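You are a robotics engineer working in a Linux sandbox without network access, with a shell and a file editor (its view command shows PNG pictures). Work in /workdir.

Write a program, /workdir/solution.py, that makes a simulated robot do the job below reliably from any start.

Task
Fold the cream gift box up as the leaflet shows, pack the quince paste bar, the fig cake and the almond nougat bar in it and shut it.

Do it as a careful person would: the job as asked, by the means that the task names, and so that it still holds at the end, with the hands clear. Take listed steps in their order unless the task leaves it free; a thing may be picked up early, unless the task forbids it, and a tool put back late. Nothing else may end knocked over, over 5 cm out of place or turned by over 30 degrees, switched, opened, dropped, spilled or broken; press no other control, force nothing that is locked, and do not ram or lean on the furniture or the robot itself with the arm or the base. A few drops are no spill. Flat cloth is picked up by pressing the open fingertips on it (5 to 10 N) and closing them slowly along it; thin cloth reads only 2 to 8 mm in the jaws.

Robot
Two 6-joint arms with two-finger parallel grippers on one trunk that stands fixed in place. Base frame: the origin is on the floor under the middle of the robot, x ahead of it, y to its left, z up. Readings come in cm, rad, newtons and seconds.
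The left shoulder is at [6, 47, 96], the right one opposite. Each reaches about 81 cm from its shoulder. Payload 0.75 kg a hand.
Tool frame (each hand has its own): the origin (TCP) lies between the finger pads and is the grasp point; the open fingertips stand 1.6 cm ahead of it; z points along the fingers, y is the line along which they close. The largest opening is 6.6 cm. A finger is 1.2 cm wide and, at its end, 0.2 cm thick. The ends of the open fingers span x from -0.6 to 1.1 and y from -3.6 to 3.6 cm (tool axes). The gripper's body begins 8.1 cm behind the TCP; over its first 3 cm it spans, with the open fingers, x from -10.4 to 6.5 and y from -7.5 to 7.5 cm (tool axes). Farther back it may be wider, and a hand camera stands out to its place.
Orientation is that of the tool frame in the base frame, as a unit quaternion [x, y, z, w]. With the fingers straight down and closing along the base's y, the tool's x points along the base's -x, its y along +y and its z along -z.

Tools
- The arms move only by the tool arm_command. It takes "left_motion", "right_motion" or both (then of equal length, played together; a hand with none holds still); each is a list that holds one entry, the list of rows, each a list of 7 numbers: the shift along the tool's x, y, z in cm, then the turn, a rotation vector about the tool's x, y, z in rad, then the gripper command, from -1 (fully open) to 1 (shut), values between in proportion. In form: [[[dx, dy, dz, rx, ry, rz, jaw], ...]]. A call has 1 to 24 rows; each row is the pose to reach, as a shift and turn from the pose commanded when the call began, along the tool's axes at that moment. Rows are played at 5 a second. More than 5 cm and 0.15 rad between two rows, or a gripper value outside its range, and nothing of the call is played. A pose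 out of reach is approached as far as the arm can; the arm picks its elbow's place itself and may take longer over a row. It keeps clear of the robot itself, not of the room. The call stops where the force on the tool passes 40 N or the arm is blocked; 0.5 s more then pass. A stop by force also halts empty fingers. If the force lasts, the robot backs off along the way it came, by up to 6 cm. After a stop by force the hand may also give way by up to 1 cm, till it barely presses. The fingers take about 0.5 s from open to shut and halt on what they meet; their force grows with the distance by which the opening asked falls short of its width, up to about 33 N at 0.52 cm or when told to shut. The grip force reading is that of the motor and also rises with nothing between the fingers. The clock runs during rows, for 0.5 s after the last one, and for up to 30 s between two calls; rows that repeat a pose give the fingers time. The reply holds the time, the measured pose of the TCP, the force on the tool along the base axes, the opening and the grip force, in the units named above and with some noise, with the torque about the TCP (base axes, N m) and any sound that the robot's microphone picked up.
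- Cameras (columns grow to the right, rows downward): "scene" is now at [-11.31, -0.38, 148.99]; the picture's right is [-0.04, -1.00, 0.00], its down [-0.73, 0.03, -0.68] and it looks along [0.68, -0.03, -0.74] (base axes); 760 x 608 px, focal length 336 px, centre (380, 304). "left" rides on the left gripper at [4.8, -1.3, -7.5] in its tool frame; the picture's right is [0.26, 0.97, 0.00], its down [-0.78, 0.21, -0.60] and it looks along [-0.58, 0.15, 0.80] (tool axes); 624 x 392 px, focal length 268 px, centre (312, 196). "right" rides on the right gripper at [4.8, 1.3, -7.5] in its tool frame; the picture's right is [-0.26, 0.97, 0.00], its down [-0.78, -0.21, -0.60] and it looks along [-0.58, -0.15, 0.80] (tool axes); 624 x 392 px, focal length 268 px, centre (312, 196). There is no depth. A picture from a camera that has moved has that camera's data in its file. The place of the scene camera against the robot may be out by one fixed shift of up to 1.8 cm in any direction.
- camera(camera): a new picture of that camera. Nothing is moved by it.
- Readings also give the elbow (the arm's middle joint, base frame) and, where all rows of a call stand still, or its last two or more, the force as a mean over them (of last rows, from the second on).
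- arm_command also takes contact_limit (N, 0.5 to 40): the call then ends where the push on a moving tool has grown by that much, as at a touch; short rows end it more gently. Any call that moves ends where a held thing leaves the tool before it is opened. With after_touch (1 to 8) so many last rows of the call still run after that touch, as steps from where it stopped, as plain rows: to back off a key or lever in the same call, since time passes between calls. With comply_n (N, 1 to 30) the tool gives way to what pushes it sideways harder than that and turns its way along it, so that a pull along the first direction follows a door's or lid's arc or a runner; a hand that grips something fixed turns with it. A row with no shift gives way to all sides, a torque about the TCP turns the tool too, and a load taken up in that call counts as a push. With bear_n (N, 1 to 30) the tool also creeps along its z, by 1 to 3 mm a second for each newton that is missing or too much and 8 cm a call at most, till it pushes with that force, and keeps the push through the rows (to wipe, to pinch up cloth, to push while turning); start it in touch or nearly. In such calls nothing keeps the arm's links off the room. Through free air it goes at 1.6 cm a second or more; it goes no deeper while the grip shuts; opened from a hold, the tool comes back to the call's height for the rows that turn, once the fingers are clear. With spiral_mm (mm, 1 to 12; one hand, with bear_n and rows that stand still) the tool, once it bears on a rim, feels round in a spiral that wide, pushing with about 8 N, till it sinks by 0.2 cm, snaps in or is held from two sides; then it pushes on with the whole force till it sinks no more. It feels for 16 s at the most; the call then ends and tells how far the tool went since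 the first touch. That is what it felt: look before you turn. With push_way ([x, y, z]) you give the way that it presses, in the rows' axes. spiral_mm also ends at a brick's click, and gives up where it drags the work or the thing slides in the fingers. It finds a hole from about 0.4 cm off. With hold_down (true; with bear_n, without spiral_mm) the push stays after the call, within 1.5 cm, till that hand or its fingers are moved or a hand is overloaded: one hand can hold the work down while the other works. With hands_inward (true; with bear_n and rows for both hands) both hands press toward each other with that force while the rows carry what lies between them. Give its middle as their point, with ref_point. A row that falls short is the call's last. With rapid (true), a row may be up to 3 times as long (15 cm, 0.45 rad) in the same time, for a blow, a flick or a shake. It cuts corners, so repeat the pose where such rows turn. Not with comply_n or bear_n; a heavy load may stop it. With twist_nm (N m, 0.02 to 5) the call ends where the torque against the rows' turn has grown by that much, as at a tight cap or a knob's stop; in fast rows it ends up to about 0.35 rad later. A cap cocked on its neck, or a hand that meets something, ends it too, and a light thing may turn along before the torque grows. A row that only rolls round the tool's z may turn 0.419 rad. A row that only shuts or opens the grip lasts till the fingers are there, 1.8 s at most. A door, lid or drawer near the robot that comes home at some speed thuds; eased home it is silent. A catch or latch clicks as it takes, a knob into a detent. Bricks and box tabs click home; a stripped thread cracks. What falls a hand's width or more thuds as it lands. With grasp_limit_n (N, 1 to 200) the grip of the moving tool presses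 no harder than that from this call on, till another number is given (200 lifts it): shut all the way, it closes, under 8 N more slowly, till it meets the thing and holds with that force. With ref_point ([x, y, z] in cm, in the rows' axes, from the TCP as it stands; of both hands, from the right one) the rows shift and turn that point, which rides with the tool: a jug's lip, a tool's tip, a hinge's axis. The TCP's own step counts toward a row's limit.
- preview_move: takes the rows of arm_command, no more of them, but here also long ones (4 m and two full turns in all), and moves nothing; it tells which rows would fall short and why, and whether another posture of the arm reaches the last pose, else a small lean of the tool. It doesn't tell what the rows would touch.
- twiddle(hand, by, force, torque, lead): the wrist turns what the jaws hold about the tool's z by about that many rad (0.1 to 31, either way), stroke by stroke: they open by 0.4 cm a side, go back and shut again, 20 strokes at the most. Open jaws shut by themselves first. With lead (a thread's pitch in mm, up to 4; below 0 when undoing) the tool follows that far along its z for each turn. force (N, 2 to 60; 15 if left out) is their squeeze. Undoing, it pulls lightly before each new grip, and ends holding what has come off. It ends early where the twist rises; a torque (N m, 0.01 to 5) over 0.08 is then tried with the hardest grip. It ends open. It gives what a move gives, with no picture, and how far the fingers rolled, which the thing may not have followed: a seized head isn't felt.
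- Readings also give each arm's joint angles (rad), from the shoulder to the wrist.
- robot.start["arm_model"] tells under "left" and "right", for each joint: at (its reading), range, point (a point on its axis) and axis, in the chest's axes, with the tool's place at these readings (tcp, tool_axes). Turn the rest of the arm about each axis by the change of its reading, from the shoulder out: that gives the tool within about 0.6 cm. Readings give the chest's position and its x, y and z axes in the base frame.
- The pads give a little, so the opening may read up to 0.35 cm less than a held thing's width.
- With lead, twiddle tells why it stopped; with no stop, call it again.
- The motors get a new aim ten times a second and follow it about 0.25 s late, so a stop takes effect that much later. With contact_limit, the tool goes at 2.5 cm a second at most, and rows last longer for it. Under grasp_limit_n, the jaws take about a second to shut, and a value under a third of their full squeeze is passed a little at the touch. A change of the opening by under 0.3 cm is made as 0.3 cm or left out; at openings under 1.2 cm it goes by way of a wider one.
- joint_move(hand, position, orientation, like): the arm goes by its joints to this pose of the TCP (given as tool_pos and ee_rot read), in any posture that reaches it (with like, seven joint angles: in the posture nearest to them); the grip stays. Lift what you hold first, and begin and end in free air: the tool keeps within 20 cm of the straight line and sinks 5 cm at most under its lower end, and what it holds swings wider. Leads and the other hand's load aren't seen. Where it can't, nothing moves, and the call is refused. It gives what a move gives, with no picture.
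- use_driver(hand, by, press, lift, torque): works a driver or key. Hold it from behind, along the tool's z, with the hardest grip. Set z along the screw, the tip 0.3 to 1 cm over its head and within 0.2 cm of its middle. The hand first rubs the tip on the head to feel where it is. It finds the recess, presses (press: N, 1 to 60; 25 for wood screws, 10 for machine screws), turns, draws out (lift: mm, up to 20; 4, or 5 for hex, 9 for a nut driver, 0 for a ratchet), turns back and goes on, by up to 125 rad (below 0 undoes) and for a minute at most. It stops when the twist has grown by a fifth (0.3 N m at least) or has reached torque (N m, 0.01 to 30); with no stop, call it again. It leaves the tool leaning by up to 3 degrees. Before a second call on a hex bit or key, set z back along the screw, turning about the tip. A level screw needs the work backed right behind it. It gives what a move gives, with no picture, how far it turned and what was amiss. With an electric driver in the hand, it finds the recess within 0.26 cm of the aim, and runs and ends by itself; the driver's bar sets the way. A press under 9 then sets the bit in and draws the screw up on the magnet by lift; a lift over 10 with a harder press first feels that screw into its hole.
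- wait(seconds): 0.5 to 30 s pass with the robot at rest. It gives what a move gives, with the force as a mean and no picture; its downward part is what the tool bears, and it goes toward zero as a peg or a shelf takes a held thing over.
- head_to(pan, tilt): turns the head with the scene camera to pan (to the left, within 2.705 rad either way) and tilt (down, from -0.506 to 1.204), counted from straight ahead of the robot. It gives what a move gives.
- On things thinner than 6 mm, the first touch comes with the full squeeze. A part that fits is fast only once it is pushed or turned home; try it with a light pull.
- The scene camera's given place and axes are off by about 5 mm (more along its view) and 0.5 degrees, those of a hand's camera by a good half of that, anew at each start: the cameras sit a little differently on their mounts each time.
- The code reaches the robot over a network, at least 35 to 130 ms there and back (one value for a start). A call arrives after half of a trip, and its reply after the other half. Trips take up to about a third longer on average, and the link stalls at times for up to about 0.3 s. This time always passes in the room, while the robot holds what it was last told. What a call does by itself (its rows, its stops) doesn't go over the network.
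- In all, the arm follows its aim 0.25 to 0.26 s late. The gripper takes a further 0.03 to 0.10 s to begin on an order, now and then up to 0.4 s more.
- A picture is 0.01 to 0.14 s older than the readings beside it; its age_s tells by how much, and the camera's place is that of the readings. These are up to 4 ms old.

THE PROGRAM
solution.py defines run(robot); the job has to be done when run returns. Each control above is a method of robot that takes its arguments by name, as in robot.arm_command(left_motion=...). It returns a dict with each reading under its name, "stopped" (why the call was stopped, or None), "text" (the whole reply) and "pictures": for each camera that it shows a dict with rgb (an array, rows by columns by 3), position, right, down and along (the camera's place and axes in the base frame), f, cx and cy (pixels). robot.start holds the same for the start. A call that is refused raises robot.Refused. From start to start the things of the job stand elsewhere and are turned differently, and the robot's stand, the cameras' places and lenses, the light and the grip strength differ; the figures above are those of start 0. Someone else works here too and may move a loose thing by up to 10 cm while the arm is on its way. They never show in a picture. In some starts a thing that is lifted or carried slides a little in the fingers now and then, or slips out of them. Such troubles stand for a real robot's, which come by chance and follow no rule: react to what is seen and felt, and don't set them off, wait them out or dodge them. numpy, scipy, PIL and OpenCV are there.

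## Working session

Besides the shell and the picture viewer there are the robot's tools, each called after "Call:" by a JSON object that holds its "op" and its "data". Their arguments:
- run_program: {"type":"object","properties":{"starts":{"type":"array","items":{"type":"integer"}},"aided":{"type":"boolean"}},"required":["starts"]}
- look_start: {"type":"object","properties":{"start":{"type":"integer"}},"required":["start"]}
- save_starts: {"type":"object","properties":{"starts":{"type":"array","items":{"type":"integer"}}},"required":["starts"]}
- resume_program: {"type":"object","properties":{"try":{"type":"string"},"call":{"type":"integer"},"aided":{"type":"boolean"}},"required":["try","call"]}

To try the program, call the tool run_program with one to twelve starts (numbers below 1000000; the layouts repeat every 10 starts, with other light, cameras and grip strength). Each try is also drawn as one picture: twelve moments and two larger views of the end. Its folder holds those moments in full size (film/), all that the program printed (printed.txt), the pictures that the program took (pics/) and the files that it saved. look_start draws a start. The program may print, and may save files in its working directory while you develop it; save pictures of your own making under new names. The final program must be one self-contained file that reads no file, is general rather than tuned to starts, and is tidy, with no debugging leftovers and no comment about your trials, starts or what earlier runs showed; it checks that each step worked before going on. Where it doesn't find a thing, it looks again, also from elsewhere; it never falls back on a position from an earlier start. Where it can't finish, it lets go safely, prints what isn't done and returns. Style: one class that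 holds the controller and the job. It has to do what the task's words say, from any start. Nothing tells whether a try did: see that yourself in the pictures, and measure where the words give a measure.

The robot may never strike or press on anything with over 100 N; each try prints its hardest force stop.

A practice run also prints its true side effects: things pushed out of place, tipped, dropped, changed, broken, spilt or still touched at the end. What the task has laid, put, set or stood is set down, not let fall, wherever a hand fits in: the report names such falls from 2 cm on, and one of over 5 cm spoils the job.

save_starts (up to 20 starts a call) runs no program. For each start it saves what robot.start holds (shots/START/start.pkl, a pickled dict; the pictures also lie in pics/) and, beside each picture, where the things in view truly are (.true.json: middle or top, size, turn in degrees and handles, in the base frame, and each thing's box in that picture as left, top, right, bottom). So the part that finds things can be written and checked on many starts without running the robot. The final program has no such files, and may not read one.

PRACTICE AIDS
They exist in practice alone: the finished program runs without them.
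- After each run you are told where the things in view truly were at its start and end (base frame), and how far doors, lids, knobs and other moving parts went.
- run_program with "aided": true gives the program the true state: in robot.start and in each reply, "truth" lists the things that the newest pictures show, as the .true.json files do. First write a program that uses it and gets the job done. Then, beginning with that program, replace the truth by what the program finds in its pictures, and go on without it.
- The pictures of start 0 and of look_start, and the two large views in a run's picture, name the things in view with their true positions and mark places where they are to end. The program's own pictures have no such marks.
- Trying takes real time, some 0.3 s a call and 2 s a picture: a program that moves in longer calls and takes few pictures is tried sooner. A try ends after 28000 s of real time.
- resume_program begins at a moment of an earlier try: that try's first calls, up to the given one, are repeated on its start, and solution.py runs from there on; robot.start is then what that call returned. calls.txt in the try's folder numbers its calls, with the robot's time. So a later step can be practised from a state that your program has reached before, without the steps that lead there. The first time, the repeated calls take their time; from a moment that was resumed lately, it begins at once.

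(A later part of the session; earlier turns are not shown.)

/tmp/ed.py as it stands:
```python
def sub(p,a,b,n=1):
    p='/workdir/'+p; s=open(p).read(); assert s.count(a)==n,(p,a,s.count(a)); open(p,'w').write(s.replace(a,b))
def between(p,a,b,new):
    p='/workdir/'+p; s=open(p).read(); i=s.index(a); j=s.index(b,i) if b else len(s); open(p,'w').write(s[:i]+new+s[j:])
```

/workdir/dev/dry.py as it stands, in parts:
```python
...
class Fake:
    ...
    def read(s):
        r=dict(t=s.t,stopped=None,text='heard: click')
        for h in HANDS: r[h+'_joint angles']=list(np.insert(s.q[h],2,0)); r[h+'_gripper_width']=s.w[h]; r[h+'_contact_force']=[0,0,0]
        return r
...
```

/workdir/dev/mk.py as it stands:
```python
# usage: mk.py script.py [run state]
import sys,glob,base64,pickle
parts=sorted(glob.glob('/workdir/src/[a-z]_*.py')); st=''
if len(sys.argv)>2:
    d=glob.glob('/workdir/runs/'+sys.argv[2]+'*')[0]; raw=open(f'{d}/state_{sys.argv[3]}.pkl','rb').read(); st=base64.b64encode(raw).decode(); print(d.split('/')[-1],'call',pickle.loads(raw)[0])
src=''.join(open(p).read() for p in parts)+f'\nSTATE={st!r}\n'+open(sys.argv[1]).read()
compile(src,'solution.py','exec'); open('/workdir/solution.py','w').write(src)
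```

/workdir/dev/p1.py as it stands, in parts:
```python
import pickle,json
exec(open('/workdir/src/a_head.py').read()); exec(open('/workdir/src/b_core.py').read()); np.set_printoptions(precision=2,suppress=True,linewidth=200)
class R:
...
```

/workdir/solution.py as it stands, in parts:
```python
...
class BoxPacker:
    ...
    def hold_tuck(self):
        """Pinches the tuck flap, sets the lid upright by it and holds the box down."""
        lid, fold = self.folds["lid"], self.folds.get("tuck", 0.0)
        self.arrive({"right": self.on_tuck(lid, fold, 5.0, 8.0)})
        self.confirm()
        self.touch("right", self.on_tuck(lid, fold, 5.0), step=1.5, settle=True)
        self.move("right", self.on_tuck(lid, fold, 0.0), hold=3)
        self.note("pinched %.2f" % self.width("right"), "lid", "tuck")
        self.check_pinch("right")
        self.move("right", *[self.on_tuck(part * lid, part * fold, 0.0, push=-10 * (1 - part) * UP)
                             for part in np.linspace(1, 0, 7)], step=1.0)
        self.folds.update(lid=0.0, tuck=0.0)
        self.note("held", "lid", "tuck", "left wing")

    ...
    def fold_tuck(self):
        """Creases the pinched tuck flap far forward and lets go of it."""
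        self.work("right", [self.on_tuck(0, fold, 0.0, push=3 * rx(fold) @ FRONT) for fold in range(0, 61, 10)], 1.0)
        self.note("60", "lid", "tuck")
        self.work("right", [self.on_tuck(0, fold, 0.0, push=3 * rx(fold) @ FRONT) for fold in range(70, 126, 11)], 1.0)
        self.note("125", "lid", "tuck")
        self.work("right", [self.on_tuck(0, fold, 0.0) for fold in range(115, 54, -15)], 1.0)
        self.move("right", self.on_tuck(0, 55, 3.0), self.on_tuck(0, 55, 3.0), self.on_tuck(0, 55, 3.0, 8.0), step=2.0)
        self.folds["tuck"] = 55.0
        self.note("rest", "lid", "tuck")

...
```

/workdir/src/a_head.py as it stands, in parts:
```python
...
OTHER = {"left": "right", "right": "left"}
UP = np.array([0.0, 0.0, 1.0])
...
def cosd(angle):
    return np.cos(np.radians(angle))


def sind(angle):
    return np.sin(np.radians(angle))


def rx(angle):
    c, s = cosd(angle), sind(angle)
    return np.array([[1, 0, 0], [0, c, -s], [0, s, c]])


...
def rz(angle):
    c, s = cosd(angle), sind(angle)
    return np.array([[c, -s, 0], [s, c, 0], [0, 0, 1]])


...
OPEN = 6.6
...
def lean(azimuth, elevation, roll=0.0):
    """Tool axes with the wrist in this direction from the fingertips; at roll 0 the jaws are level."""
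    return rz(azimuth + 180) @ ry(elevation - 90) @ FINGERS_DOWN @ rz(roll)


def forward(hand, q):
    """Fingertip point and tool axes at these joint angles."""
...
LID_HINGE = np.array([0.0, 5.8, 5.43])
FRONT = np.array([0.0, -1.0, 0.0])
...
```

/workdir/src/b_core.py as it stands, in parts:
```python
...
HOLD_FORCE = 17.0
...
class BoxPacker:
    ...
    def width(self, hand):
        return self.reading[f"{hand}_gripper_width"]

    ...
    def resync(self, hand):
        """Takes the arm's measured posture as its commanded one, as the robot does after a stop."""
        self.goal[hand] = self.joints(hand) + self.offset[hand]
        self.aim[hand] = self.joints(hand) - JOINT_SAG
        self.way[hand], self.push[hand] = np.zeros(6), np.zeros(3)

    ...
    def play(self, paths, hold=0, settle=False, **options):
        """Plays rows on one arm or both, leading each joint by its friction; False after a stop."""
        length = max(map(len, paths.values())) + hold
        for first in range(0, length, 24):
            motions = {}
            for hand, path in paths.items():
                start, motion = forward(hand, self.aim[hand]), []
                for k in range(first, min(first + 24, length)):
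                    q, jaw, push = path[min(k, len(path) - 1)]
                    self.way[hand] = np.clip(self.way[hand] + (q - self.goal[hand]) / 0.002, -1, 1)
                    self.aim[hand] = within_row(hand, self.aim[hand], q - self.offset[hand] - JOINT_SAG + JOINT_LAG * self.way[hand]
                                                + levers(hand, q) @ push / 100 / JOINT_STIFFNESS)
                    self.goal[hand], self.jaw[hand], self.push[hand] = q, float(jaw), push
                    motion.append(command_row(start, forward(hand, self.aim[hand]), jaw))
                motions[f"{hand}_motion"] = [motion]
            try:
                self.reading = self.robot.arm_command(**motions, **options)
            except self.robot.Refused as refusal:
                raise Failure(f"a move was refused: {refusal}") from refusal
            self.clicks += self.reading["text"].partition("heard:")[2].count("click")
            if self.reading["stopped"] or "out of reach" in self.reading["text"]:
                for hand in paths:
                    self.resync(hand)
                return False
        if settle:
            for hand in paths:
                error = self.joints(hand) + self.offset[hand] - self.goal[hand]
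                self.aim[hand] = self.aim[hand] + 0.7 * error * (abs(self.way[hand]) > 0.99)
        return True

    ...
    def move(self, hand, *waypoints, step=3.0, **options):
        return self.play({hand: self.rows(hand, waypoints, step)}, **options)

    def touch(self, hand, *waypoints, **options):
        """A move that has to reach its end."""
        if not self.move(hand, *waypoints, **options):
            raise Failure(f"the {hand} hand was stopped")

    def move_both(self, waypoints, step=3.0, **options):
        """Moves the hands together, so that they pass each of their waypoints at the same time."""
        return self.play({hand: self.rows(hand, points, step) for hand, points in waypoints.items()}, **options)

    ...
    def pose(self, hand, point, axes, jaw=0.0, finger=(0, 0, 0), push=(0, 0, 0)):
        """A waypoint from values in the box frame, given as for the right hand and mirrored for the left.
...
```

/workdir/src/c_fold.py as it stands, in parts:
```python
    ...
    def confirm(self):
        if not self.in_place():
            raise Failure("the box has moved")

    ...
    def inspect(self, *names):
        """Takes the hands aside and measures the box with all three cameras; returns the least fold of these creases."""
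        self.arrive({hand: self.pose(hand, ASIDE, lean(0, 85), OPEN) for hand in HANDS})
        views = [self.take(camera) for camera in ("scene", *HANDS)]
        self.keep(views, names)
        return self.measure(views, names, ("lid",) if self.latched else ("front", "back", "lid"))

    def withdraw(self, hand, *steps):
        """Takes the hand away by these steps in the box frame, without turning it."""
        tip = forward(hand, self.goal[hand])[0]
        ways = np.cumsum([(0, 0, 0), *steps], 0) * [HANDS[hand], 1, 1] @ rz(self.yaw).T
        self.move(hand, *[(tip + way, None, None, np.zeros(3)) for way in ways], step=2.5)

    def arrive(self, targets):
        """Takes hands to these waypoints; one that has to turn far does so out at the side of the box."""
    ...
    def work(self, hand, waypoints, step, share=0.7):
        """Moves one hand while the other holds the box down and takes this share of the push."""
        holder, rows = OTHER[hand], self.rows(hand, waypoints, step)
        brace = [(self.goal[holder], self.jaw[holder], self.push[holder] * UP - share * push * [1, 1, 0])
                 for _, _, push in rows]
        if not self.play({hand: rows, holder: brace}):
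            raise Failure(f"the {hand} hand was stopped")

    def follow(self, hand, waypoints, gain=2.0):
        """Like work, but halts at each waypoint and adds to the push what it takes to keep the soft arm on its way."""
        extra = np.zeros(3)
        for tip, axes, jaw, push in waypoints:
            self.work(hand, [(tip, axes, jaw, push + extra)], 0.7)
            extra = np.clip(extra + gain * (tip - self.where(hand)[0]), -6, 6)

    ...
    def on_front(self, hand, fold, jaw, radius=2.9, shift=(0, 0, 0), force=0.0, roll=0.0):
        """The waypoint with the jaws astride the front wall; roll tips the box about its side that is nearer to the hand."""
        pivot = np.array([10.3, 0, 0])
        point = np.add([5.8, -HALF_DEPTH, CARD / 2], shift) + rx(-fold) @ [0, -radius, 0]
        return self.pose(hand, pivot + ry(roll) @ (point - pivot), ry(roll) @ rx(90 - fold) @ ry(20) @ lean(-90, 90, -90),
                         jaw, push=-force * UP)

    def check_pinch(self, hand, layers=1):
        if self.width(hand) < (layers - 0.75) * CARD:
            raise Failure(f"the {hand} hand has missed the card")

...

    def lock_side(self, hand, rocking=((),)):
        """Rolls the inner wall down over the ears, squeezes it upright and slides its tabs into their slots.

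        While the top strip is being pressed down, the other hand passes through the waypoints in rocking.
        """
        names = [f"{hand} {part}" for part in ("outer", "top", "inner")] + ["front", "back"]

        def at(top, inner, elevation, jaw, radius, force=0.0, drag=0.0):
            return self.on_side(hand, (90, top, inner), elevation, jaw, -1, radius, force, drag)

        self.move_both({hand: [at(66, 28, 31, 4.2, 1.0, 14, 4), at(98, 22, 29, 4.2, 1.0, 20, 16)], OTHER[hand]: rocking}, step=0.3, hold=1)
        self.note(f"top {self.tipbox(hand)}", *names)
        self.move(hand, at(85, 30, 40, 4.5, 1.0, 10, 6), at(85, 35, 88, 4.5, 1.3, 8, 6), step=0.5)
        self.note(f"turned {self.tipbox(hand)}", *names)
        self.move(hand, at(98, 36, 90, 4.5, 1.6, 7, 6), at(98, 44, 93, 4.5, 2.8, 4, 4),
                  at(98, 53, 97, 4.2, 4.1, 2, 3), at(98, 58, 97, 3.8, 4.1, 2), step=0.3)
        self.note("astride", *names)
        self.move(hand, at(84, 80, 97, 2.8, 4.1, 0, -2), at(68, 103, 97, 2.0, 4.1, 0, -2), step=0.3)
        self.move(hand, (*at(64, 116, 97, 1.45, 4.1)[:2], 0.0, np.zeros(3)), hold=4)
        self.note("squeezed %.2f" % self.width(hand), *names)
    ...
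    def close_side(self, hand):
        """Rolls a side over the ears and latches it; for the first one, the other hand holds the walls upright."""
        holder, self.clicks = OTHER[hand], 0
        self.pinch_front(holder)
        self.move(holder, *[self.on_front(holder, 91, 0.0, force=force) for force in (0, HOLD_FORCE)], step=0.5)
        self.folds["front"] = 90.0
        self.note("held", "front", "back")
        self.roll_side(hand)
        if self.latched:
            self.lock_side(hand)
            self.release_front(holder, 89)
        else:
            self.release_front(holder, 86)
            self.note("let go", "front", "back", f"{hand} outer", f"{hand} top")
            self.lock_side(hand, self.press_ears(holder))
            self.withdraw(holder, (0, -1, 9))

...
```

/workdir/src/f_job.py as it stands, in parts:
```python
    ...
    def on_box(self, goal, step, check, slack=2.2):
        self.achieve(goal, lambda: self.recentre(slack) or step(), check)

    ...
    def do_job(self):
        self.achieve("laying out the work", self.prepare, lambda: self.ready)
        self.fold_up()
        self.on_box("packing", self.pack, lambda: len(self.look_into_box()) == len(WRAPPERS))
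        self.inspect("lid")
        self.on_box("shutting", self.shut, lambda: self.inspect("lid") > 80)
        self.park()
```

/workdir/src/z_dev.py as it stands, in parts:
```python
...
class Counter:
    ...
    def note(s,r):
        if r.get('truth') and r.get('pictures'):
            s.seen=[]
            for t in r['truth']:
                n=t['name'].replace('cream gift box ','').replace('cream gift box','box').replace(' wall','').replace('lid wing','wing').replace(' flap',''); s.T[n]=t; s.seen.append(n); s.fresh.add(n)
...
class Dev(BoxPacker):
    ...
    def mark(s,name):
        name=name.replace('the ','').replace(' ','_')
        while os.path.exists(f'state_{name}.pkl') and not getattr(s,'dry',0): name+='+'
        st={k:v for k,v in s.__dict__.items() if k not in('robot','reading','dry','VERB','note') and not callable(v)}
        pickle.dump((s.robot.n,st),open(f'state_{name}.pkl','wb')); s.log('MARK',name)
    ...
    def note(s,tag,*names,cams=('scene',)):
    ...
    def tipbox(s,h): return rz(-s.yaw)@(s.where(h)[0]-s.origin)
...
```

```bash
cd /workdir; for s in 10 18; do echo "== $s"; sed -n '/MARK packing/,$p' runs/076_start$s/log.txt | cut -c1-170; done; for s in 13 16; do echo "== $s"; sed -n '/MARK half/,$p' runs/076_start$s/log.txt | tail -7| cut -c1-170; done; cat runs/07[4-6]*/log.txt | grep TEXT | grep -v heard | sed 's/.*TEXT//; s/[0-9.]\+/N/g' | sort | uniq -c | sort -rn | cut -c1-330 | head
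```

```text
== 10
#524 813s MARK packing
#530 820s    INSPECT at [37.5  0.1] err [0.05 0.01] 0.4 front:88/90 back:88/89 lid:4/2
#538 834s    pinched 0.17 lid:5 tuck:-1 box [37.4, 0.1, 74.1] -91.0 F [2 2 0] [ 3 -4  0]
#540 836s    held lid:2 tuck:-2 Lwing:15 box [37.4, 0.1, 74.2] -91.0 F [2 3 0] [ 3 -5 12]
#558 862s    165 lid:1 Lwing:172 box [37.2, 0.1, 74.2] -90.0 F [-5 -7  4] [ 3  0 11]
#560 864s    flat 0.67 lid:2 Lwing:172 tuck:-1 box [37.7, 0.3, 74.1] -93.0 F [1 4 0] [-1  1 10]
#563 868s    60 lid:4 tuck:54 box [37.7, 0.2, 74.2] -92.0 F [ 2  2 12] [0 1 6]
#565 872s    125 lid:4 tuck:120 box [37.8, 0.2, 74.2] -92.0 F [ 0  4 12] [ 5 -7  9]
#568 877s    rest lid:3 tuck:51 box [37.8, 0.2, 74.1] -92.0 F [ 0  1 13] [-5  6 -5]
#585 899s    165 lid:2 Rwing:166 box [37.7, 0.1, 74.1] -91.0 F [ 0  3 12] [ 6 -7  2]
#587 901s    flat 0.61 lid:1 Rwing:172 tuck:51 box [37.9, 0.1, 74.1] -90.0 F [ 0  1 12] [1 2 0]
#592 905s    half lid:47 tuck:51 box [37.6, 0.1, 74.1] -91.0 F [3 3 9] [-2  4  8]
#594 909s    right out lid:48 Rwing:100 box [37.6, 0.1, 74.1] -91.0 F [2 2 8] [-3  5 -7]
#594 909s MARK half
#599 919s    touch lid:48 tuck:51 box [37.6, 0.1, 74.1] -91.0 F [3 1 7] [-1  0  3]
#601 923s    bent lid:47 tuck:117 box [37.5, 0.1, 74.1] -90.0 F [1 4 2] [ 10 -10   4]
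#603 925s    61 lid:61 tuck:117 box [38.5, 0.5, 74.1] -86.0 F [4 9 6] [-2 -6  3]
#605 928s    70 lid:67 tuck:117 box [38.5, 0.7, 74.2] -86.0 F [-3  3 15] [ 1 -5  3]
#607 932s    on top lid:67 tuck:103 box [38.5, 0.7, 74.1] -86.0 F [-4 -1 11] [-2  2  7]
#609 935s    left out lid:67 tuck:102 Lwing:103 box [37.5, 1.2, 74.1] -86.0 F [ 1  2 -7] [-1  1  4]
#611 938s    90 lid:91 tuck:88 box [37.5, 1.2, 74.1] -86.0 F [ 2  1 -7] [ 5 -1 10]
#613 940s    home lid:91 tuck:88 box [37.5, 1.2, 74.1] -86.0 F [ 1  1 -6] [ 2  1 21]
#615 942s    free lid:91 tuck:88 Lwing:103 Rwing:100 box [37.5, 1.2, 74.1] -86.0 F [ 1  1 -5] [ 0  0 -4]
#622 953s    INSPECT at [37.4  1.2] err [-0.11 -0.  ] 0.4 front:88/89 back:88/91 Lwing:90/103 lid:88/91
#622 953s MARK shutting
#626 957s    END lid:? tuck:? Lwing:103 Rwing:100 box [37.5, 1.2, 74.1] -86.0 F [2 6 1] [-1  6  2]
== 18
#497 778s MARK packing
#503 786s    INSPECT at [36.7  0.1] err [0.43 0.21] 0.6 front:88/90 back:88/? lid:3/0
#511 800s    pinched 0.17 lid:3 tuck:0 box [36.3, -0.1, 74.2] -91.0 F [ 0  0 -1] [ 3 -4  0]
#513 803s    held lid:0 tuck:0 Lwing:17 box [36.3, -0.1, 74.1] -91.0 F [0 0 0] [ 1 -5 11]
#531 830s    165 lid:0 Lwing:170 box [36.1, -0.2, 74.1] -90.0 F [-5 -8  3] [ 2  0 12]
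#533 832s    flat 0.62 lid:0 Lwing:172 tuck:0 box [36.4, -0.1, 74.1] -91.0 F [2 4 0] [ 0  0 11]
#536 837s    60 lid:2 tuck:56 box [36.4, -0.1, 74.1] -91.0 F [ 0  1 13] [0 1 7]
#538 840s    125 lid:1 tuck:123 box [36.5, -0.2, 74.1] -90.0 F [ 1  5 11] [ 6 -7  9]
#541 846s    rest lid:1 tuck:53 box [36.5, -0.2, 74.1] -90.0 F [ 0  2 12] [-3  5 -5]
#558 869s    165 lid:0 Rwing:168 box [36.4, -0.2, 74.1] -91.0 F [-1 -2 13] [ 4 -7  4]
#560 870s    flat 0.64 lid:0 Rwing:172 tuck:53 box [36.5, -0.3, 74.1] -89.0 F [ 0  0 12] [0 5 0]
#565 874s    half lid:46 tuck:53 box [36.5, -0.3, 74.1] -89.0 F [1 3 8] [1 1 9]
#567 878s    right out lid:47 Rwing:102 box [36.5, -0.3, 74.1] -89.0 F [3 3 8] [-2  4 -6]
#567 878s MARK half
#572 889s    touch lid:47 tuck:53 box [36.5, -0.3, 74.1] -89.0 F [2 3 8] [0 0 3]
#574 893s    bent lid:46 tuck:117 box [36.4, -0.2, 74.1] -89.0 F [0 6 3] [  9 -10   3]
#576 896s    61 lid:60 tuck:117 box [37.2, 0.1, 74.1] -87.0 F [2 9 7] [ 0 -7  3]
#578 898s    70 lid:69 tuck:117 box [37.5, 0.4, 74.2] -85.0 F [0 5 9] [ 0 -7  2]
#580 902s    on top lid:69 tuck:102 box [37.5, 0.4, 74.1] -85.0 F [-4 -2  9] [-1  0  4]
#582 906s    left out lid:67 tuck:102 Lwing:103 box [36.4, 1.1, 74.1] -85.0 F [ 2  2 -8] [-1  1  4]
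#584 909s    90 lid:90 tuck:90 box [36.4, 1.1, 74.1] -85.0 F [ 0  2 -9] [-1  0  6]
#586 910s    home lid:91 tuck:88 box [36.4, 1.1, 74.1] -85.0 F [ 0  2 -8] [-6  3 18]
#588 913s    free lid:91 tuck:88 Lwing:103 Rwing:102 box [36.4, 1.1, 74.1] -85.0 F [ 0  1 -8] [ 0  0 -5]
#595 923s    INSPECT at [36.7  1.5] err [0.34 0.39] 0.3 front:88/89 back:88/91 Lwing:90/103 lid:94/91
#595 923s MARK shutting
#599 928s    END lid:? tuck:? Lwing:103 Rwing:102 box [36.4, 1.1, 74.1] -85.0 F [2 5 0] [-1  5  1]
== 13
#658 908s    left out lid:67 tuck:102 Lwing:103 box [36.6, 1.7, 74.1] -84.0 F [ 2  1 -8] [0 0 4]
#660 910s    90 lid:90 tuck:89 box [36.6, 1.7, 74.1] -84.0 F [ 2  2 -7] [-1  0  4]
#662 912s    home lid:91 tuck:89 box [36.6, 1.7, 74.1] -84.0 F [ 0  1 -7] [-5  3 18]
#664 914s    free lid:91 tuck:89 Lwing:103 Rwing:101 box [36.6, 1.7, 74.1] -84.0 F [ 1  1 -6] [ 0  1 -5]
#671 924s    INSPECT at [37.   1.3] err [ 0.35 -0.4 ] -1.0 front:88/89 back:88/91 Lwing:90/103 lid:91/91
#671 924s MARK shutting
#675 928s    END lid:? tuck:? Lwing:103 Rwing:101 box [36.6, 1.7, 74.1] -84.0 F [2 4 0] [-1  5  1]
== 16
#599 845s    left out lid:68 tuck:102 Lwing:103 box [36.3, 1.1, 74.1] -87.0 F [ 2  3 -8] [-2  0  4]
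#601 848s    90 lid:91 tuck:89 box [36.3, 1.1, 74.1] -87.0 F [ 1  2 -7] [1 0 7]
#603 850s    home lid:91 tuck:88 box [36.3, 1.1, 74.1] -87.0 F [ 1  2 -6] [ 3 -1 23]
#605 852s    free lid:91 tuck:88 Lwing:103 Rwing:101 box [36.3, 1.1, 74.1] -87.0 F [ 0  2 -6] [ 0  0 -4]
#612 862s    INSPECT at [36.2  0.9] err [-0.11 -0.23] -0.4 front:88/89 back:88/91 Lwing:90/103 lid:89/91
#612 862s MARK shutting
#616 866s    END lid:? tuck:? Lwing:103 Rwing:101 box [36.3, 1.1, 74.1] -87.0 F [1 6 1] [-1  5  1]
     17  ['stopped in row N (left hand): the force on the tool passed its limit at N N (the readings are from after the stop); the commanded pose is now the measured one']
      5  ['stopped in row N (left hand): the held thing left the tool; the commanded pose is now the measured one']
      2  ['stopped in row N (right hand): the held thing left the tool; the commanded pose is now the measured one']
      2  ['stopped in row N (right hand): the force on the tool passed its limit at N N (the readings are from after the stop); the commanded pose is now the measured one']
      2  ["left hand out of reach, approached as far as the arm can: row N (row N: the arm would meet the robot's body; short by N cm and N rad)"]
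      2  ["left hand out of reach, approached as far as the arm can: row N (row N: the arm can't take that pose from this posture; short by N cm and N rad)"]
      1  ['stopped in row N (right hand): the arm was blocked; the commanded pose is now the measured one']
      1  ["right hand out of reach, approached as far as the arm can: row N (row N: the arm can't take that pose from this posture; short by N cm and N rad)"]
```

View /workdir/runs/076_start18/film.png

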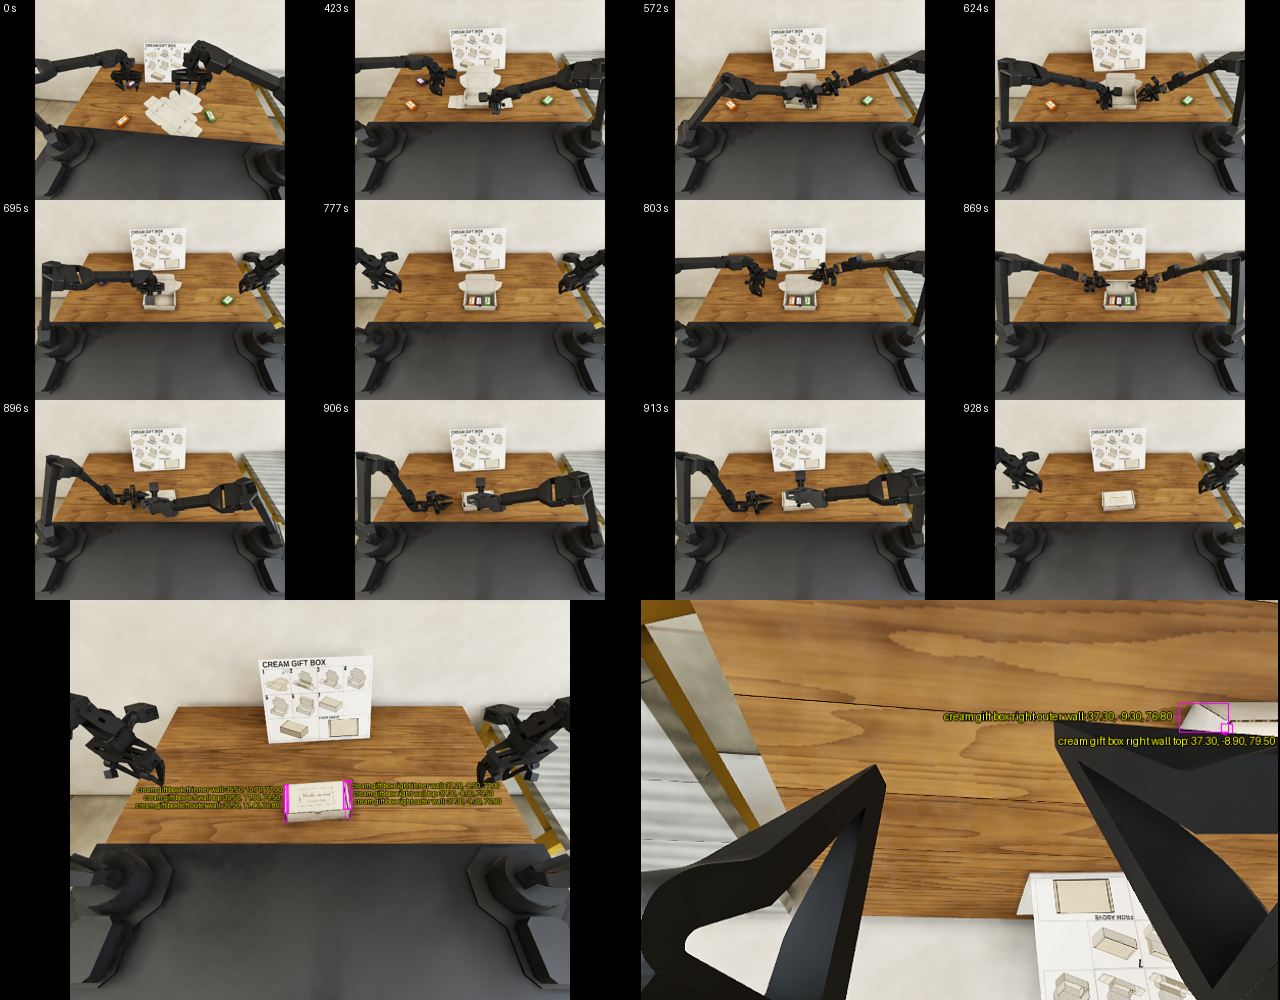

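```bash
cd /workdir; ls v | head -30; python3 - <<'E'
import cv2,glob,numpy as np
im=cv2.imread(sorted(glob.glob('runs/076_start18/pics/*scene.png'))[-1]); 
a=cv2.resize(im[80:225,280:470],None,fx=5,fy=5,interpolation=cv2.INTER_CUBIC); b=cv2.resize(im[255:350,310:440],None,fx=5,fy=5,interpolation=cv2.INTER_CUBIC)
b=np.pad(b,((0,a.shape[0]-b.shape[0]),(0,0),(0,0)))
cv2.imwrite('v/b.png',np.hstack([a,b]))
E
```

```text
a.png
b.png
b1.png
c.png
m0.png
m1.png
```

View /workdir/v/b.png

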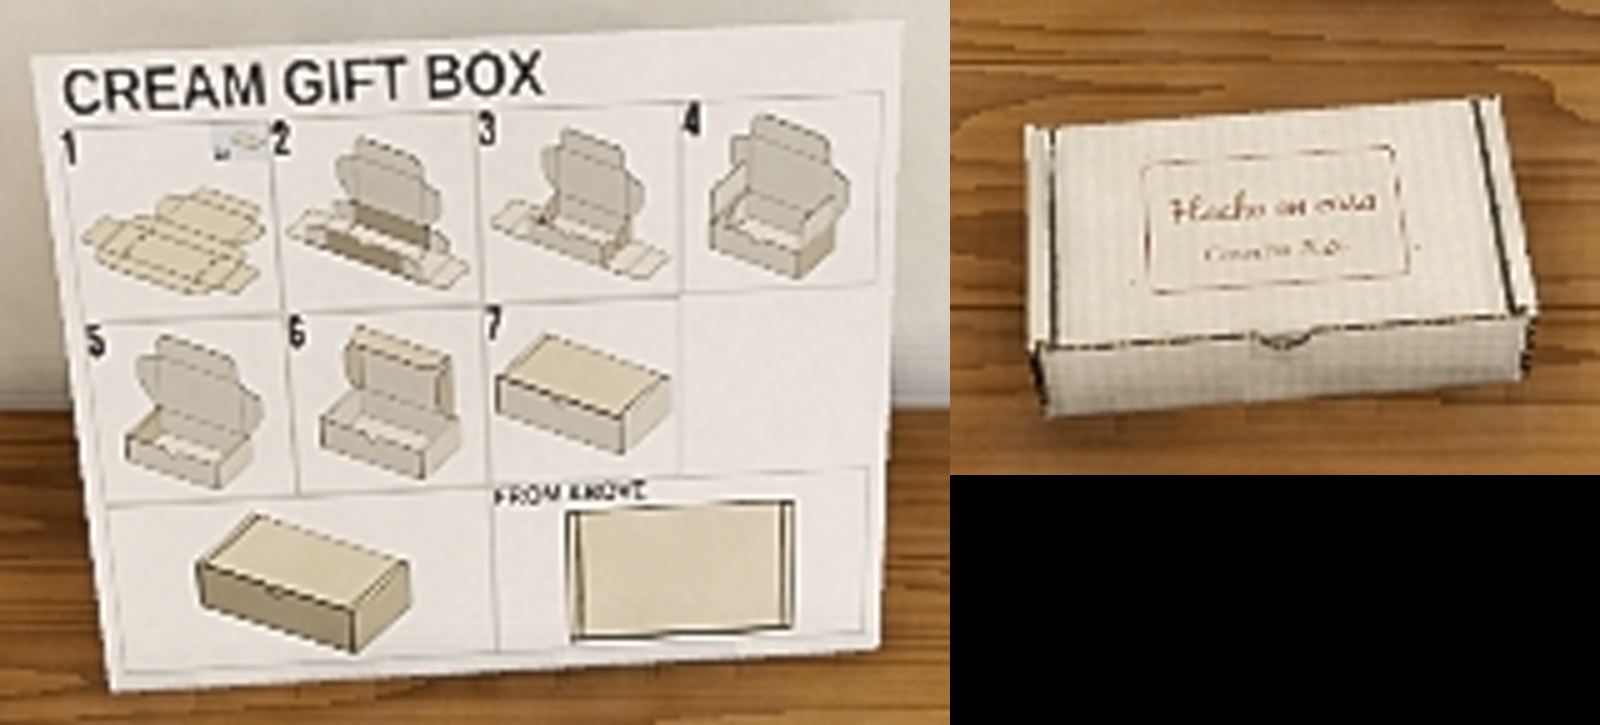

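```bash
cd /workdir; cat > src/e_shut.py <<'E'

    # ---------------------------------------------------------------------------------- shutting

    def on_lid(self, hand, fold, point, axes, jaw=0.0, finger=(0, 0, 0), push=(0, 0, 0)):
        """A waypoint that rides on the lid: point and axes are counted from its hinge, with the lid upright."""
        return self.pose(hand, LID_HINGE + rx(fold) @ point, rx(fold) @ axes, jaw, rx(fold) @ finger, push)

    def on_tuck(self, hand, lid, fold, jaw=0.0, back=0.0, push=(0, 0, 0)):
        """The waypoint with the jaws astride the tuck flap, or that far back from there."""
        axes = rx(fold) @ lean(0, 24, 180)
        point = [4.8, -0.15, 11.17] + rx(fold) @ [0, 0, 1.9] - back * axes[:, 2]
        return self.on_lid(hand, lid, point, axes, jaw, push=push)

    def on_edge(self, hand, u, v, jaw, force=0.0):
        """The waypoint with the jaws astride a side edge of the upright lid."""
        return self.on_lid(hand, 0, [u, v, 7.2], lean(0, 20, 180), jaw, push=-force * UP)

    def let_go_lid(self, hand):
        """Opens the jaws that hold the lid a little and draws them out to the side."""
        tip, axes = forward(hand, self.goal[hand])
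        self.move(hand, *[(tip - back * axes[:, 2], axes, jaw, np.zeros(3))
                          for back, jaw in ((0, 2.0), (0, 2.0), (3, 2.4), (6, 3.0), (11, 3.0))], step=1.0)

    def hold_tuck(self, hand):
        """Pinches the tuck flap, sets the lid upright by it and holds the box down."""
        lid, fold = self.folds["lid"], self.folds.get("tuck", 0.0)
        self.arrive({hand: self.on_tuck(hand, lid, fold, 4.5, 8.0)})
        self.confirm()
        self.touch(hand, self.on_tuck(hand, lid, fold, 4.5), step=1.5, settle=True)
        self.move(hand, self.on_tuck(hand, lid, fold), hold=3)
        self.note("pinched %.2f" % self.width(hand), "lid", "tuck")
        self.check_pinch(hand)
        self.move(hand, *[self.on_tuck(hand, part * lid, fold, push=-10 * (1 - part) * UP)
                          for part in np.linspace(1, 0, 7)], step=1.0)
        self.folds["lid"] = 0.0
        self.note("held", "lid", "tuck", "left wing")

    def fold_tuck(self):
        """The left hand creases the pinched tuck flap far forward while the right one holds the lid."""
        self.arrive({"right": self.on_edge("right", 17.0, 0, 4.0)})
        self.touch("right", self.on_edge("right", 7.6, 0, 4.0), step=1.5, settle=True)
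        self.move("right", self.on_edge("right", 7.6, 0, 0.0), hold=3)
        self.check_pinch("right")
        self.move("right", self.on_edge("right", 7.6, 0, 0.0, 12))
        self.note("lid held %.2f" % self.width("right"), "lid", "tuck")
        self.work("left", [self.on_tuck("left", 0, fold, push=3 * rx(fold) @ FRONT) for fold in range(0, 127, 9)], 1.0)
        self.note("125", "lid", "tuck")
        self.work("left", [self.on_tuck("left", 0, fold) for fold in range(120, 44, -15)], 1.0)
        self.folds["tuck"] = 45.0
        self.move("left", (None, None, None, -10 * UP))
        self.let_go_lid("right")
        self.note("rest", "lid", "tuck")

    def fold_wing(self, hand):
        """Pushes a wing forward from behind and nips it toward the lid, so far that it springs back to a right angle."""
        def at(fold, radius=3.0, force=0.0):
            along, normal = np.array([cosd(fold), -sind(fold), 0]), np.array([-sind(fold), -cosd(fold), 0])
            point = [9.2, 0, 7.2] + radius * along - 0.3 * normal
            return self.on_lid(hand, 0, point, lean(0, 20, 180), np.clip(1.2 - point[1], 0, OPEN), FRONT, force * normal)

        self.arrive({hand: at(-18, 8.0)})
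        self.work(hand, [at(-30), at(-5)], 0.7)
        self.follow(hand, [at(fold, force=min(2 + fold / 20, 4.5)) for fold in range(10, 137, 14)])
        self.note("136", "lid", f"{hand} wing")
        self.work(hand, [self.on_edge(hand, 6.4, -0.7, 2.2)] + [self.on_edge(hand, 6.2, -0.45, 1.15)] * 4, 0.6)
        self.note("nipped %.2f %.1f %s" % (self.width(hand), self.reading[hand + "_grip_force"], self.tipbox(hand)), "lid", f"{hand} wing", "tuck")
        self.let_go_lid(hand)
        self.folds[f"{hand} wing"] = 93.0
        self.note("out", "lid", f"{hand} wing")

    def on_top(self, lid, above=0.0, force=0.0, pull=0.0):
        """The left hand's waypoint with its fingertips on the back of the lid; pull is a force away from the hinge."""
        return self.pose("left", LID_HINGE + rx(lid) @ [1.5, 0.55 + above, 8.5], lean(0, 48), push=rx(lid) @ [0, -force, pull])

    def lower_lid(self):
        """Swings the lid half shut by the tuck flap and lays the left hand's fingertips on it."""
        self.touch("right", *[self.on_tuck("right", lid, 45 + lid / 6, push=-10 * UP) for lid in range(0, 46, 5)], step=1.0)
        self.folds.update(lid=45.0, tuck=52.0)
        self.note("half", "lid", "tuck", "left wing", "right wing")
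        self.withdraw("left", (0, 0, 6))
        self.arrive({"left": self.on_top(45, 4.0)})
        self.touch("left", self.on_top(45, 1.0), self.on_top(45, force=3), step=1.0)
        self.let_go_lid("right")
        self.note(f"right out {self.tipbox('left')}", "lid", "tuck")

    def tuck_in(self):
        """The left hand lowers the lid while the right one holds the tuck flap in, so that it passes behind the front wall."""
        def behind(lid, fold, radius=3.2, force=0.0):
            point = LID_HINGE + rx(lid) @ [0.5, 0, 11.17] + rx(lid + fold) @ [0, 0.45, radius]
            return self.pose("right", point, lean(-80, 47), push=force * rx(lid + fold) @ FRONT)

        def both(steps):
            self.move_both({"right": [behind(lid, fold, np.interp(lid, (60, 71), (3.2, 2.6)), 7) for lid, fold in steps],
                            "left": [self.on_top(lid, force=np.interp(fold, (55, 120), (1, 5)), pull=3) for lid, fold in steps]},
                           step=9.0)

        self.arrive({"right": behind(45, 15, 5.5)})
        self.move("right", behind(45, 30, 3.6), behind(45, 50), step=0.8)
        self.note(f"touch {self.tipbox('left')}", "lid", "tuck")
        both([(45, fold) for fold in range(55, 121, 5)])
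        self.note(f"bent {self.tipbox('left')}", "lid", "tuck")
        both([(lid, 120) for lid in range(47, 62, 2)])
        self.note(f"61 {self.tipbox('left')}", "lid", "tuck")
        both([(lid, 120) for lid in range(62, 71)])
        self.note(f"70 {self.tipbox('left')} {rz(-self.yaw) @ (self.on_top(70)[0] - self.origin)}", "lid", "tuck")
        self.move_both({"right": [behind(70, 100, 2.4), behind(70, 65, 2.2), behind(70, 30, 4.0)],
                        "left": [self.on_top(70, force=4)]}, step=0.8)
        self.withdraw("right", (6, -2, 4))
        self.note("right off", "lid", "tuck")
        self.folds.update(lid=70.0, tuck=103.0)

    def press_lid(self):
        """Presses the tucked-in lid home."""
        self.move("left", *[self.on_top(lid, force=4) for lid in np.linspace(self.folds["lid"], 90, 3)], step=0.4)
        self.note("90", "lid", "tuck")
        self.move("left", self.on_top(90, force=15), hold=2)
        self.note("home", "lid", "tuck")
        self.withdraw("left", (0, 0, 3), (4, 0, 6))
        self.folds.update(lid=90.0, tuck=90.0)
        self.note("free", "lid", "tuck", "left wing", "right wing")

    def shut(self):
        """Folds the lid's flaps and shuts it; a lid that is tucked in already is only pressed home."""
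        if self.folds["lid"] < 64 or self.folds["tuck"] < 78:
            self.hold_tuck("left")
            if self.folds["tuck"] < 35:
                self.fold_tuck()
            self.fold_wing("right")
            self.hold_tuck("right")
            self.let_go_lid("left")
            self.fold_wing("left")
            self.mark("wings")
            self.lower_lid()
            self.tuck_in()
        else:
            self.arrive({"left": self.on_top(self.folds["lid"], 4.0)})
        self.press_lid()

    def is_shut(self):
        self.inspect("lid", "tuck")
        return self.folds["lid"] > 83 and self.folds["tuck"] > 76
E
python3 - <<'E'
exec(open('/tmp/ed.py').read())
sub('src/f_job.py','''        self.inspect("lid")
        self.on_box("shutting", self.shut, lambda: self.inspect("lid") > 80)''','''        self.folds["tuck"] = 0.0
        self.inspect("lid")
        self.on_box("shutting", self.shut, self.is_shut)''')
sub('src/e_shut.py','self.folds.get("tuck", 0.0)','self.folds["tuck"]')
sub('src/b_core.py','''            if self.reading["stopped"] or "out of reach" in self.reading["text"]:
                for hand in paths:
                    self.resync(hand)
                return False
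''','''            if self.reading["stopped"] or "out of reach" in self.reading["text"]:
                holding = {hand: [(self.goal[hand], self.jaw[hand], self.push[hand])] * 2
                           for hand in HANDS if hand not in paths and self.push[hand].any() and self.reading["stopped"]}
                for hand in HANDS if self.reading["stopped"] else paths:
                    self.resync(hand)
                if holding:
                    self.play(holding)
                return False
''')
sub('src/c_fold.py','''        self.move_both({hand: [at(66, 28, 31, 4.2, 1.0, 14, 4), at(98, 22, 29, 4.2, 1.0, 20, 16)], OTHER[hand]: rocking}, step=0.3, hold=1)
''','''        if not self.move_both({hand: [at(66, 28, 31, 4.2, 1.0, 14, 4), at(98, 22, 29, 4.2, 1.0, 20, 16)], OTHER[hand]: rocking},
                              step=0.3, hold=1):
            self.move_both({hand: [at(98, 22, 29, 4.2, 1.0, 14, 10)], OTHER[hand]: rocking}, step=0.3)
''')
sub('src/c_fold.py','def lock_side(self, hand, rocking=((),)):','def lock_side(self, hand, rocking):')
sub('src/c_fold.py','self.lock_side(hand)\n','self.lock_side(hand, [self.on_front(holder, 91, 0.0, force=HOLD_FORCE)])\n')
E
cat > dev/shut.py <<'E'
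def script(b):
    b.folds['tuck']=0.0; b.inspect('lid')
    b.on_box("shutting", b.shut, lambda: b.is_shut() or 1)
E
cat dev/d.sh; cat dev/dry.py | head -90
```

```text
# dry run summary: worst clearance per function
python3 dev/dry.py 2>&1 | python3 -c "
import sys,re,collections
W=collections.OrderedDict()
for l in sys.stdin:
    if not l.startswith('#'): print(l.rstrip()[:200]); continue
    p=l.split(); fn=p[1].replace('<lambda>/','')
    for t in p[3:]:
        pass
    for m in re.finditer(r'(\S+\|[a-zA-Z. 0-9]+):(\S+?)@',' '.join(p[3:])):
        k,v=m.group(1),m.group(2); d=W.setdefault(fn,{})
        try: v=float(v); d[k]=min(v,d.get(k,9))
        except ValueError: d[k]=v
for f,d in W.items(): print(f,' '.join(f'{k}:{v}' for k,v in d.items())[:220])
"; grep -E "PRINT|FAILED" /tmp/dry/log.txt
# dry run: perfect kinematic robot, no vision
import sys,json,os,pickle
os.makedirs('/tmp/dry',exist_ok=True); src=open('/workdir/solution.py').read(); os.chdir('/tmp/dry'); exec(src)
class Fake:
    class Refused(Exception): pass
    def __init__(s,st):
        s.q={h:st['aim'][h]+JOINT_SAG for h in HANDS}; s.cmd={h:forward(h,st['aim'][h]) for h in HANDS}; s.w=dict(st['jaw']); s.t=0; s.start=s.read()
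        s.pics=pickle.load(open('/workdir/shots/7/start.pkl','rb'))['pictures']
    def read(s):
        r=dict(t=s.t,stopped=None,text='heard: click')
        for h in HANDS: r[h+'_joint angles']=list(np.insert(s.q[h],2,0)); r[h+'_gripper_width']=s.w[h]; r[h+'_contact_force']=[0,0,0]
        return r
    def arm_command(s,left_motion=None,right_motion=None,**kw):
        for h,m in (('left',left_motion),('right',right_motion)):
            if not m: continue
            rows=np.array([[0]*7]+m[0],float); n=len(m[0])
            d=np.linalg.norm(np.diff(rows[:,:3],axis=0),axis=1).max(); a=max((Rotation.from_rotvec(x[3:6]).inv()*Rotation.from_rotvec(y[3:6])).magnitude() for x,y in zip(rows,rows[1:]))
            if d>5 or a>0.15: print('ROW TOO LONG',h,round(d,1),round(a,3),[f.name+str(f.lineno) for f in traceback.extract_stack()[-6:-2]])
            t,A=s.cmd[h]; B=A@from_rotvec(rows[-1,3:6]); s.cmd[h]=(t-A@TIP+A@rows[-1,:3]+B@TIP,B); s.w[h]=(1-rows[-1,6])*3.3; s.q[h]=BOX[0].goal[h]-BOX[0].offset[h]
        s.t+=n*0.2+0.6; return s.read()
    def preview_move(s,**k): return {'text':'ok'}
    def wait(s,seconds): return s.read()
    def camera(s,camera): return {'pictures':s.pics}
n,st=pickle.loads(base64.b64decode(STATE)); b=Dev(Counter(Fake(st),n)); b.__dict__.update(st); b.__dict__.setdefault('table',np.float32([[[22,-48]],[[22,48]],[[88,48]],[[88,-48]]])); BOX=[b]; b.dry=True
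if os.environ.get('FAR'): b.far=float(os.environ['FAR']); b.origin,b.yaw=b.work_place(); b.origin=b.origin+eval(os.environ.get('OFF','[0,0]'))+[0] if 0 else b.origin+np.r_[eval(os.environ.get('OFF','[0,0]')),0]
b.confirm=lambda *a,**k:999; b.check_pinch=lambda *a:0; w0=b.width; b.width=lambda h:max(w0(h),0.9); b.robot.r.read0=0; b.inspect=lambda *a:b.arrive({h:b.pose(h,ASIDE,lean(0,85),OPEN) for h in HANDS}) or 90; b.track=lambda *a,**k:999; b.take=lambda c:{'camera':c}; b.locate=lambda *a,**k:999; b.robot.T['box']=dict(centre=0,yaw=0,tilt=0)
PK={'quince paste bar':np.array([36.7,33.9,75.]),'fig cake':np.array([46.9,31.6,27.]),'almond nougat bar':np.array([30,-37.5,9.])}
if os.environ.get('PARKED'): PK={'quince paste bar':np.array([36.,46,0.]),'fig cake':np.array([48,46,0.]),'almond nougat bar':np.array([30,-46,0.])}
if os.environ.get('PARKED')=='2': PK={'quince paste bar':np.array([30.,46,50.]),'fig cake':np.array([54,46,50.]),'almond nougat bar':np.array([42,-46,-50.])}
b.see_packet=lambda name,*a:PK[name]; carry0=b.carry; width0=b.width
def carry(hand,name,place,way):
    b.width=lambda h:4.1; r=carry0(hand,name,place,way); b.width=width0; PK[name]=np.r_[way[-1][0][:2],np.degrees(np.arctan2(way[-1][1][1,0],way[-1][1][0,0]))]; return r
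b.carry=carry
exec(open('/workdir/dev/hand.py').read()); FR=[]; play0=b.play; SHOW=eval(sys.argv[1]) if len(sys.argv)>1 else []
def play(paths,**k):
    n=max(map(len,paths.values())); worst={}; st=[f for f in traceback.extract_stack() if f.name not in('play','move','move_both','fly','work','<module>','script')]
    for i in sorted(set(list(range(1,n,2))+[n-1])):
        hands={h:(*forward(h,paths[h][min(i,len(paths[h])-1)][0]),paths[h][min(i,len(paths[h])-1)][1]) if h in paths else (*forward(h,b.goal[h]),b.jaw[h]) for h in HANDS}
        for key,v in tight(clearances(hands,b.origin,b.yaw,b.folds,b.far)).items():
            if key[0][2]=='f' and key[1][:2]!='R.' and (key[0][0]=='L' and 'left' not in paths or key[0][0]=='R' and 'right' not in paths or key[1] in('table','floor') and v>-0.15 or len(paths)==2 and np.linalg.norm(paths['left' if key[0][0]=='L' else 'right'][0][2])>12): continue
            if v<worst.get(key,(9,))[0]: worst[key]=(v,i)
    for h,pa in paths.items():
        Q=np.array([r[0] for r in pa])
        if np.ptp(Q,axis=0).max()>1e-6 and (Q[:,4].min()<0.27 or abs(Q[:,[3,5]]).max()>2.85 or Q[:,1].max()>1.1): worst[('JOINT',h)]=(f'pitch{Q[:,4].min():.2f},tw{abs(Q[:,3]).max():.2f},roll{abs(Q[:,5]).max():.2f},sh{Q[:,1].max():.2f}',0)
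    if os.environ.get('ONLY'): worst={k:v for k,v in worst.items() if __import__('re').search(os.environ['ONLY'],k[0]+'|'+k[1])}
    r=play0(paths,**k)
    if b.robot.n in SHOW: FR.append(draw(hands,b.origin,b.yaw,b.folds,str(b.robot.n)))
    if worst: print('#%d'%b.robot.n,'/'.join(f.name for f in st[-2:]),n,' '.join(f'{a}|{c}:{v}@{i}' for (a,c),(v,i) in list(worst.items())[:6]))
    return r
if os.environ.get('CHECK','1')=='1': b.play=play
try: script(b)
finally:
    if FR: cv2.imwrite('/workdir/v/b.png',np.vstack(FR))
print('dry ok, calls',b.robot.n-n,'time',round(b.reading['t']))
```

```bash
cd /workdir; python3 dev/mk.py dev/shut.py 076_start18 packing; FAR=62.5 PARKED=2 sh dev/d.sh; OFF='[0,3]' FAR=73 ONLY=JOINT sh dev/d.sh; OFF='[-1,-3]' FAR=73 ONLY=JOINT sh dev/d.sh
```

```text
076_start18 call 497
Traceback (most recent call last):
  File "/workdir/dev/dry.py", line 51, in <module>
    try: script(b)
         ~~~~~~^^^
  File "<string>", line 1761, in script
  File "<string>", line 1626, in on_box
  File "<string>", line 1713, in achieve
  File "<string>", line 1617, in achieve
  File "<string>", line 1626, in <lambda>
  File "<string>", line 1569, in shut
  File "<string>", line 1507, in fold_wing
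KeyError: 'right_grip_force'
shut/hold_tuck L.f-|tuck:-0.9 L.f+|tuck:-0.0
shut/fold_tuck R.f+|right wing:-0.6 R.f+|lid:-0.5 R.f-|lid:0.2 R.f-|right wing:0.2 L.f-|tuck:-0.9 L.f+|tuck:0.4 L.f+|left wing:0.1
fold_tuck/let_go_lid R.f+|right wing:0.0 R.f+|lid:0.1
shut/fold_wing L.f-|tuck:-0.8 L.f+|tuck:0.4 R.f-|right wing:-0.4 R.f+|right wing:-0.5 R.f+|lid:-0.5
fold_wing/follow L.f-|tuck:-0.8 L.f+|tuck:0.4 R.f-|right wing:0.4 R.f+|right wing:0.5 R.f+|lid:0.6
Traceback (most recent call last):
  File "/workdir/dev/dry.py", line 51, in <module>
    try: script(b)
         ~~~~~~^^^
  File "<string>", line 1761, in script
  File "<string>", line 1626, in on_box
  File "<string>", line 1713, in achieve
  File "<string>", line 1617, in achieve
  File "<string>", line 1626, in <lambda>
  File "<string>", line 1569, in shut
  File "<string>", line 1507, in fold_wing
KeyError: 'right_grip_force'
Traceback (most recent call last):
  File "/workdir/dev/dry.py", line 51, in <module>
    try: script(b)
         ~~~~~~^^^
  File "<string>", line 1761, in script
  File "<string>", line 1626, in on_box
  File "<string>", line 1713, in achieve
  File "<string>", line 1617, in achieve
  File "<string>", line 1626, in <lambda>
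  File "<string>", line 1569, in shut
  File "<string>", line 1507, in fold_wing
KeyError: 'right_grip_force'
```

```bash
cd /workdir; sed -i "s/r\[h+'_contact_force'\]=\[0,0,0\]/r[h+'_contact_force']=[0,0,0]; r[h+'_grip_force']=0/" dev/dry.py; FAR=62.5 PARKED=2 sh dev/d.sh | tail -n +6; OFF='[0,3]' FAR=73 ONLY=JOINT sh dev/d.sh; OFF='[-1,-3]' FAR=73 ONLY=JOINT sh dev/d.sh
```

```text
fold_wing/follow L.f-|tuck:-0.8 L.f+|tuck:0.4 R.f-|right wing:0.4 R.f+|right wing:0.5 R.f+|lid:0.6 R.f+|tuck:-0.8 L.f+|left wing:-0.3 R.f-|tuck:0.4 L.f-|left wing:0.6 L.f-|lid:0.6
fold_wing/let_go_lid R.f+|right wing:-0.1 R.f+|lid:-0.1 L.f-|lid:-0.1 L.f-|left wing:-0.1 L.f+|left wing:0.3
hold_tuck/touch R.f-|right wing:0.2
shut/let_go_lid L.f-|tuck:0.2
lower_lid/touch R.f+|tuck:-0.5 R.f-|tuck:0.8 L.f-|lid:-0.2 L.f+|lid:-0.1 L.f-|tuck:0.2
lower_lid/let_go_lid R.f+|tuck:0.3 R.f-|right wing:0.5 R.body|platform:-1.5
shut/tuck_in R.f-|tuck:-0.2 R.f+|tuck:-0.1 L.f-|tuck:-1.2 L.f+|lid:-1.1 L.f+|tuck:-0.5 L.f-|lid:0.2 L.cam|lid:0.7 L.cam|left wing:0.8
tuck_in/both R.f-|tuck:-0.9 L.f-|lid:-0.8 R.f+|tuck:-0.9 L.f+|lid:-1.1 L.f-|tuck:-1.2 L.d405|R.d405:1.0 L.f+|tuck:-0.5
tuck_in/withdraw L.cam|lid:0.7 L.cam|left wing:0.8
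shut/press_lid L.f+|lid:-0.9 L.f-|lid:-0.9 L.f-|tuck:-0.6 L.cam|lid:0.8
press_lid/withdraw L.f-|lid:-0.9 L.f+|lid:-0.9 L.f-|tuck:-0.6 L.cam|lid:0.8
dry ok, calls 162 time 172
dry ok, calls 162 time 172
```

```bash
cd /workdir; python3 - <<'E'
exec(open('/tmp/ed.py').read())
between('src/e_shut.py','''        tip, axes = forward(hand, self.goal[hand])''','''    def hold_tuck''','''        tip, outward = forward(hand, self.goal[hand])[0], rz(self.yaw) @ [HANDS[hand], 0, 0]
        self.move(hand, *[(tip + way * outward, None, jaw, np.zeros(3))
                          for way, jaw in ((0, 2.0), (0, 2.0), (3, 2.4), (6, 3.0), (10, 3.0))], step=1.0)

''')
sub('src/e_shut.py','[1.5, 0.55 + above, 8.5], lean(0, 48)','[2.5, 0.65 + above, 8.5], lean(0, 38)')
E
python3 dev/mk.py dev/shut.py 076_start18 packing; FAR=62.5 PARKED=2 ONLY='JOINT|d405|rail|cam|platform|body' sh dev/d.sh;  OFF='[-1,-3]' FAR=73 ONLY='JOINT|d405|rail|cam|platform|body' sh dev/d.sh; grep -n "platform" dev/hand.py | cut -c1-250
```

```text
076_start18 call 497
dry ok, calls 152 time 160
dry ok, calls 162 time 170
35:            out[k,'platform']=np.maximum(S[:,0]-19.5,S[:,2]-83).min(); out[k,'leaflet']=(far+0.25*(S[:,2]-origin[2])-S[:,0]).min()
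```

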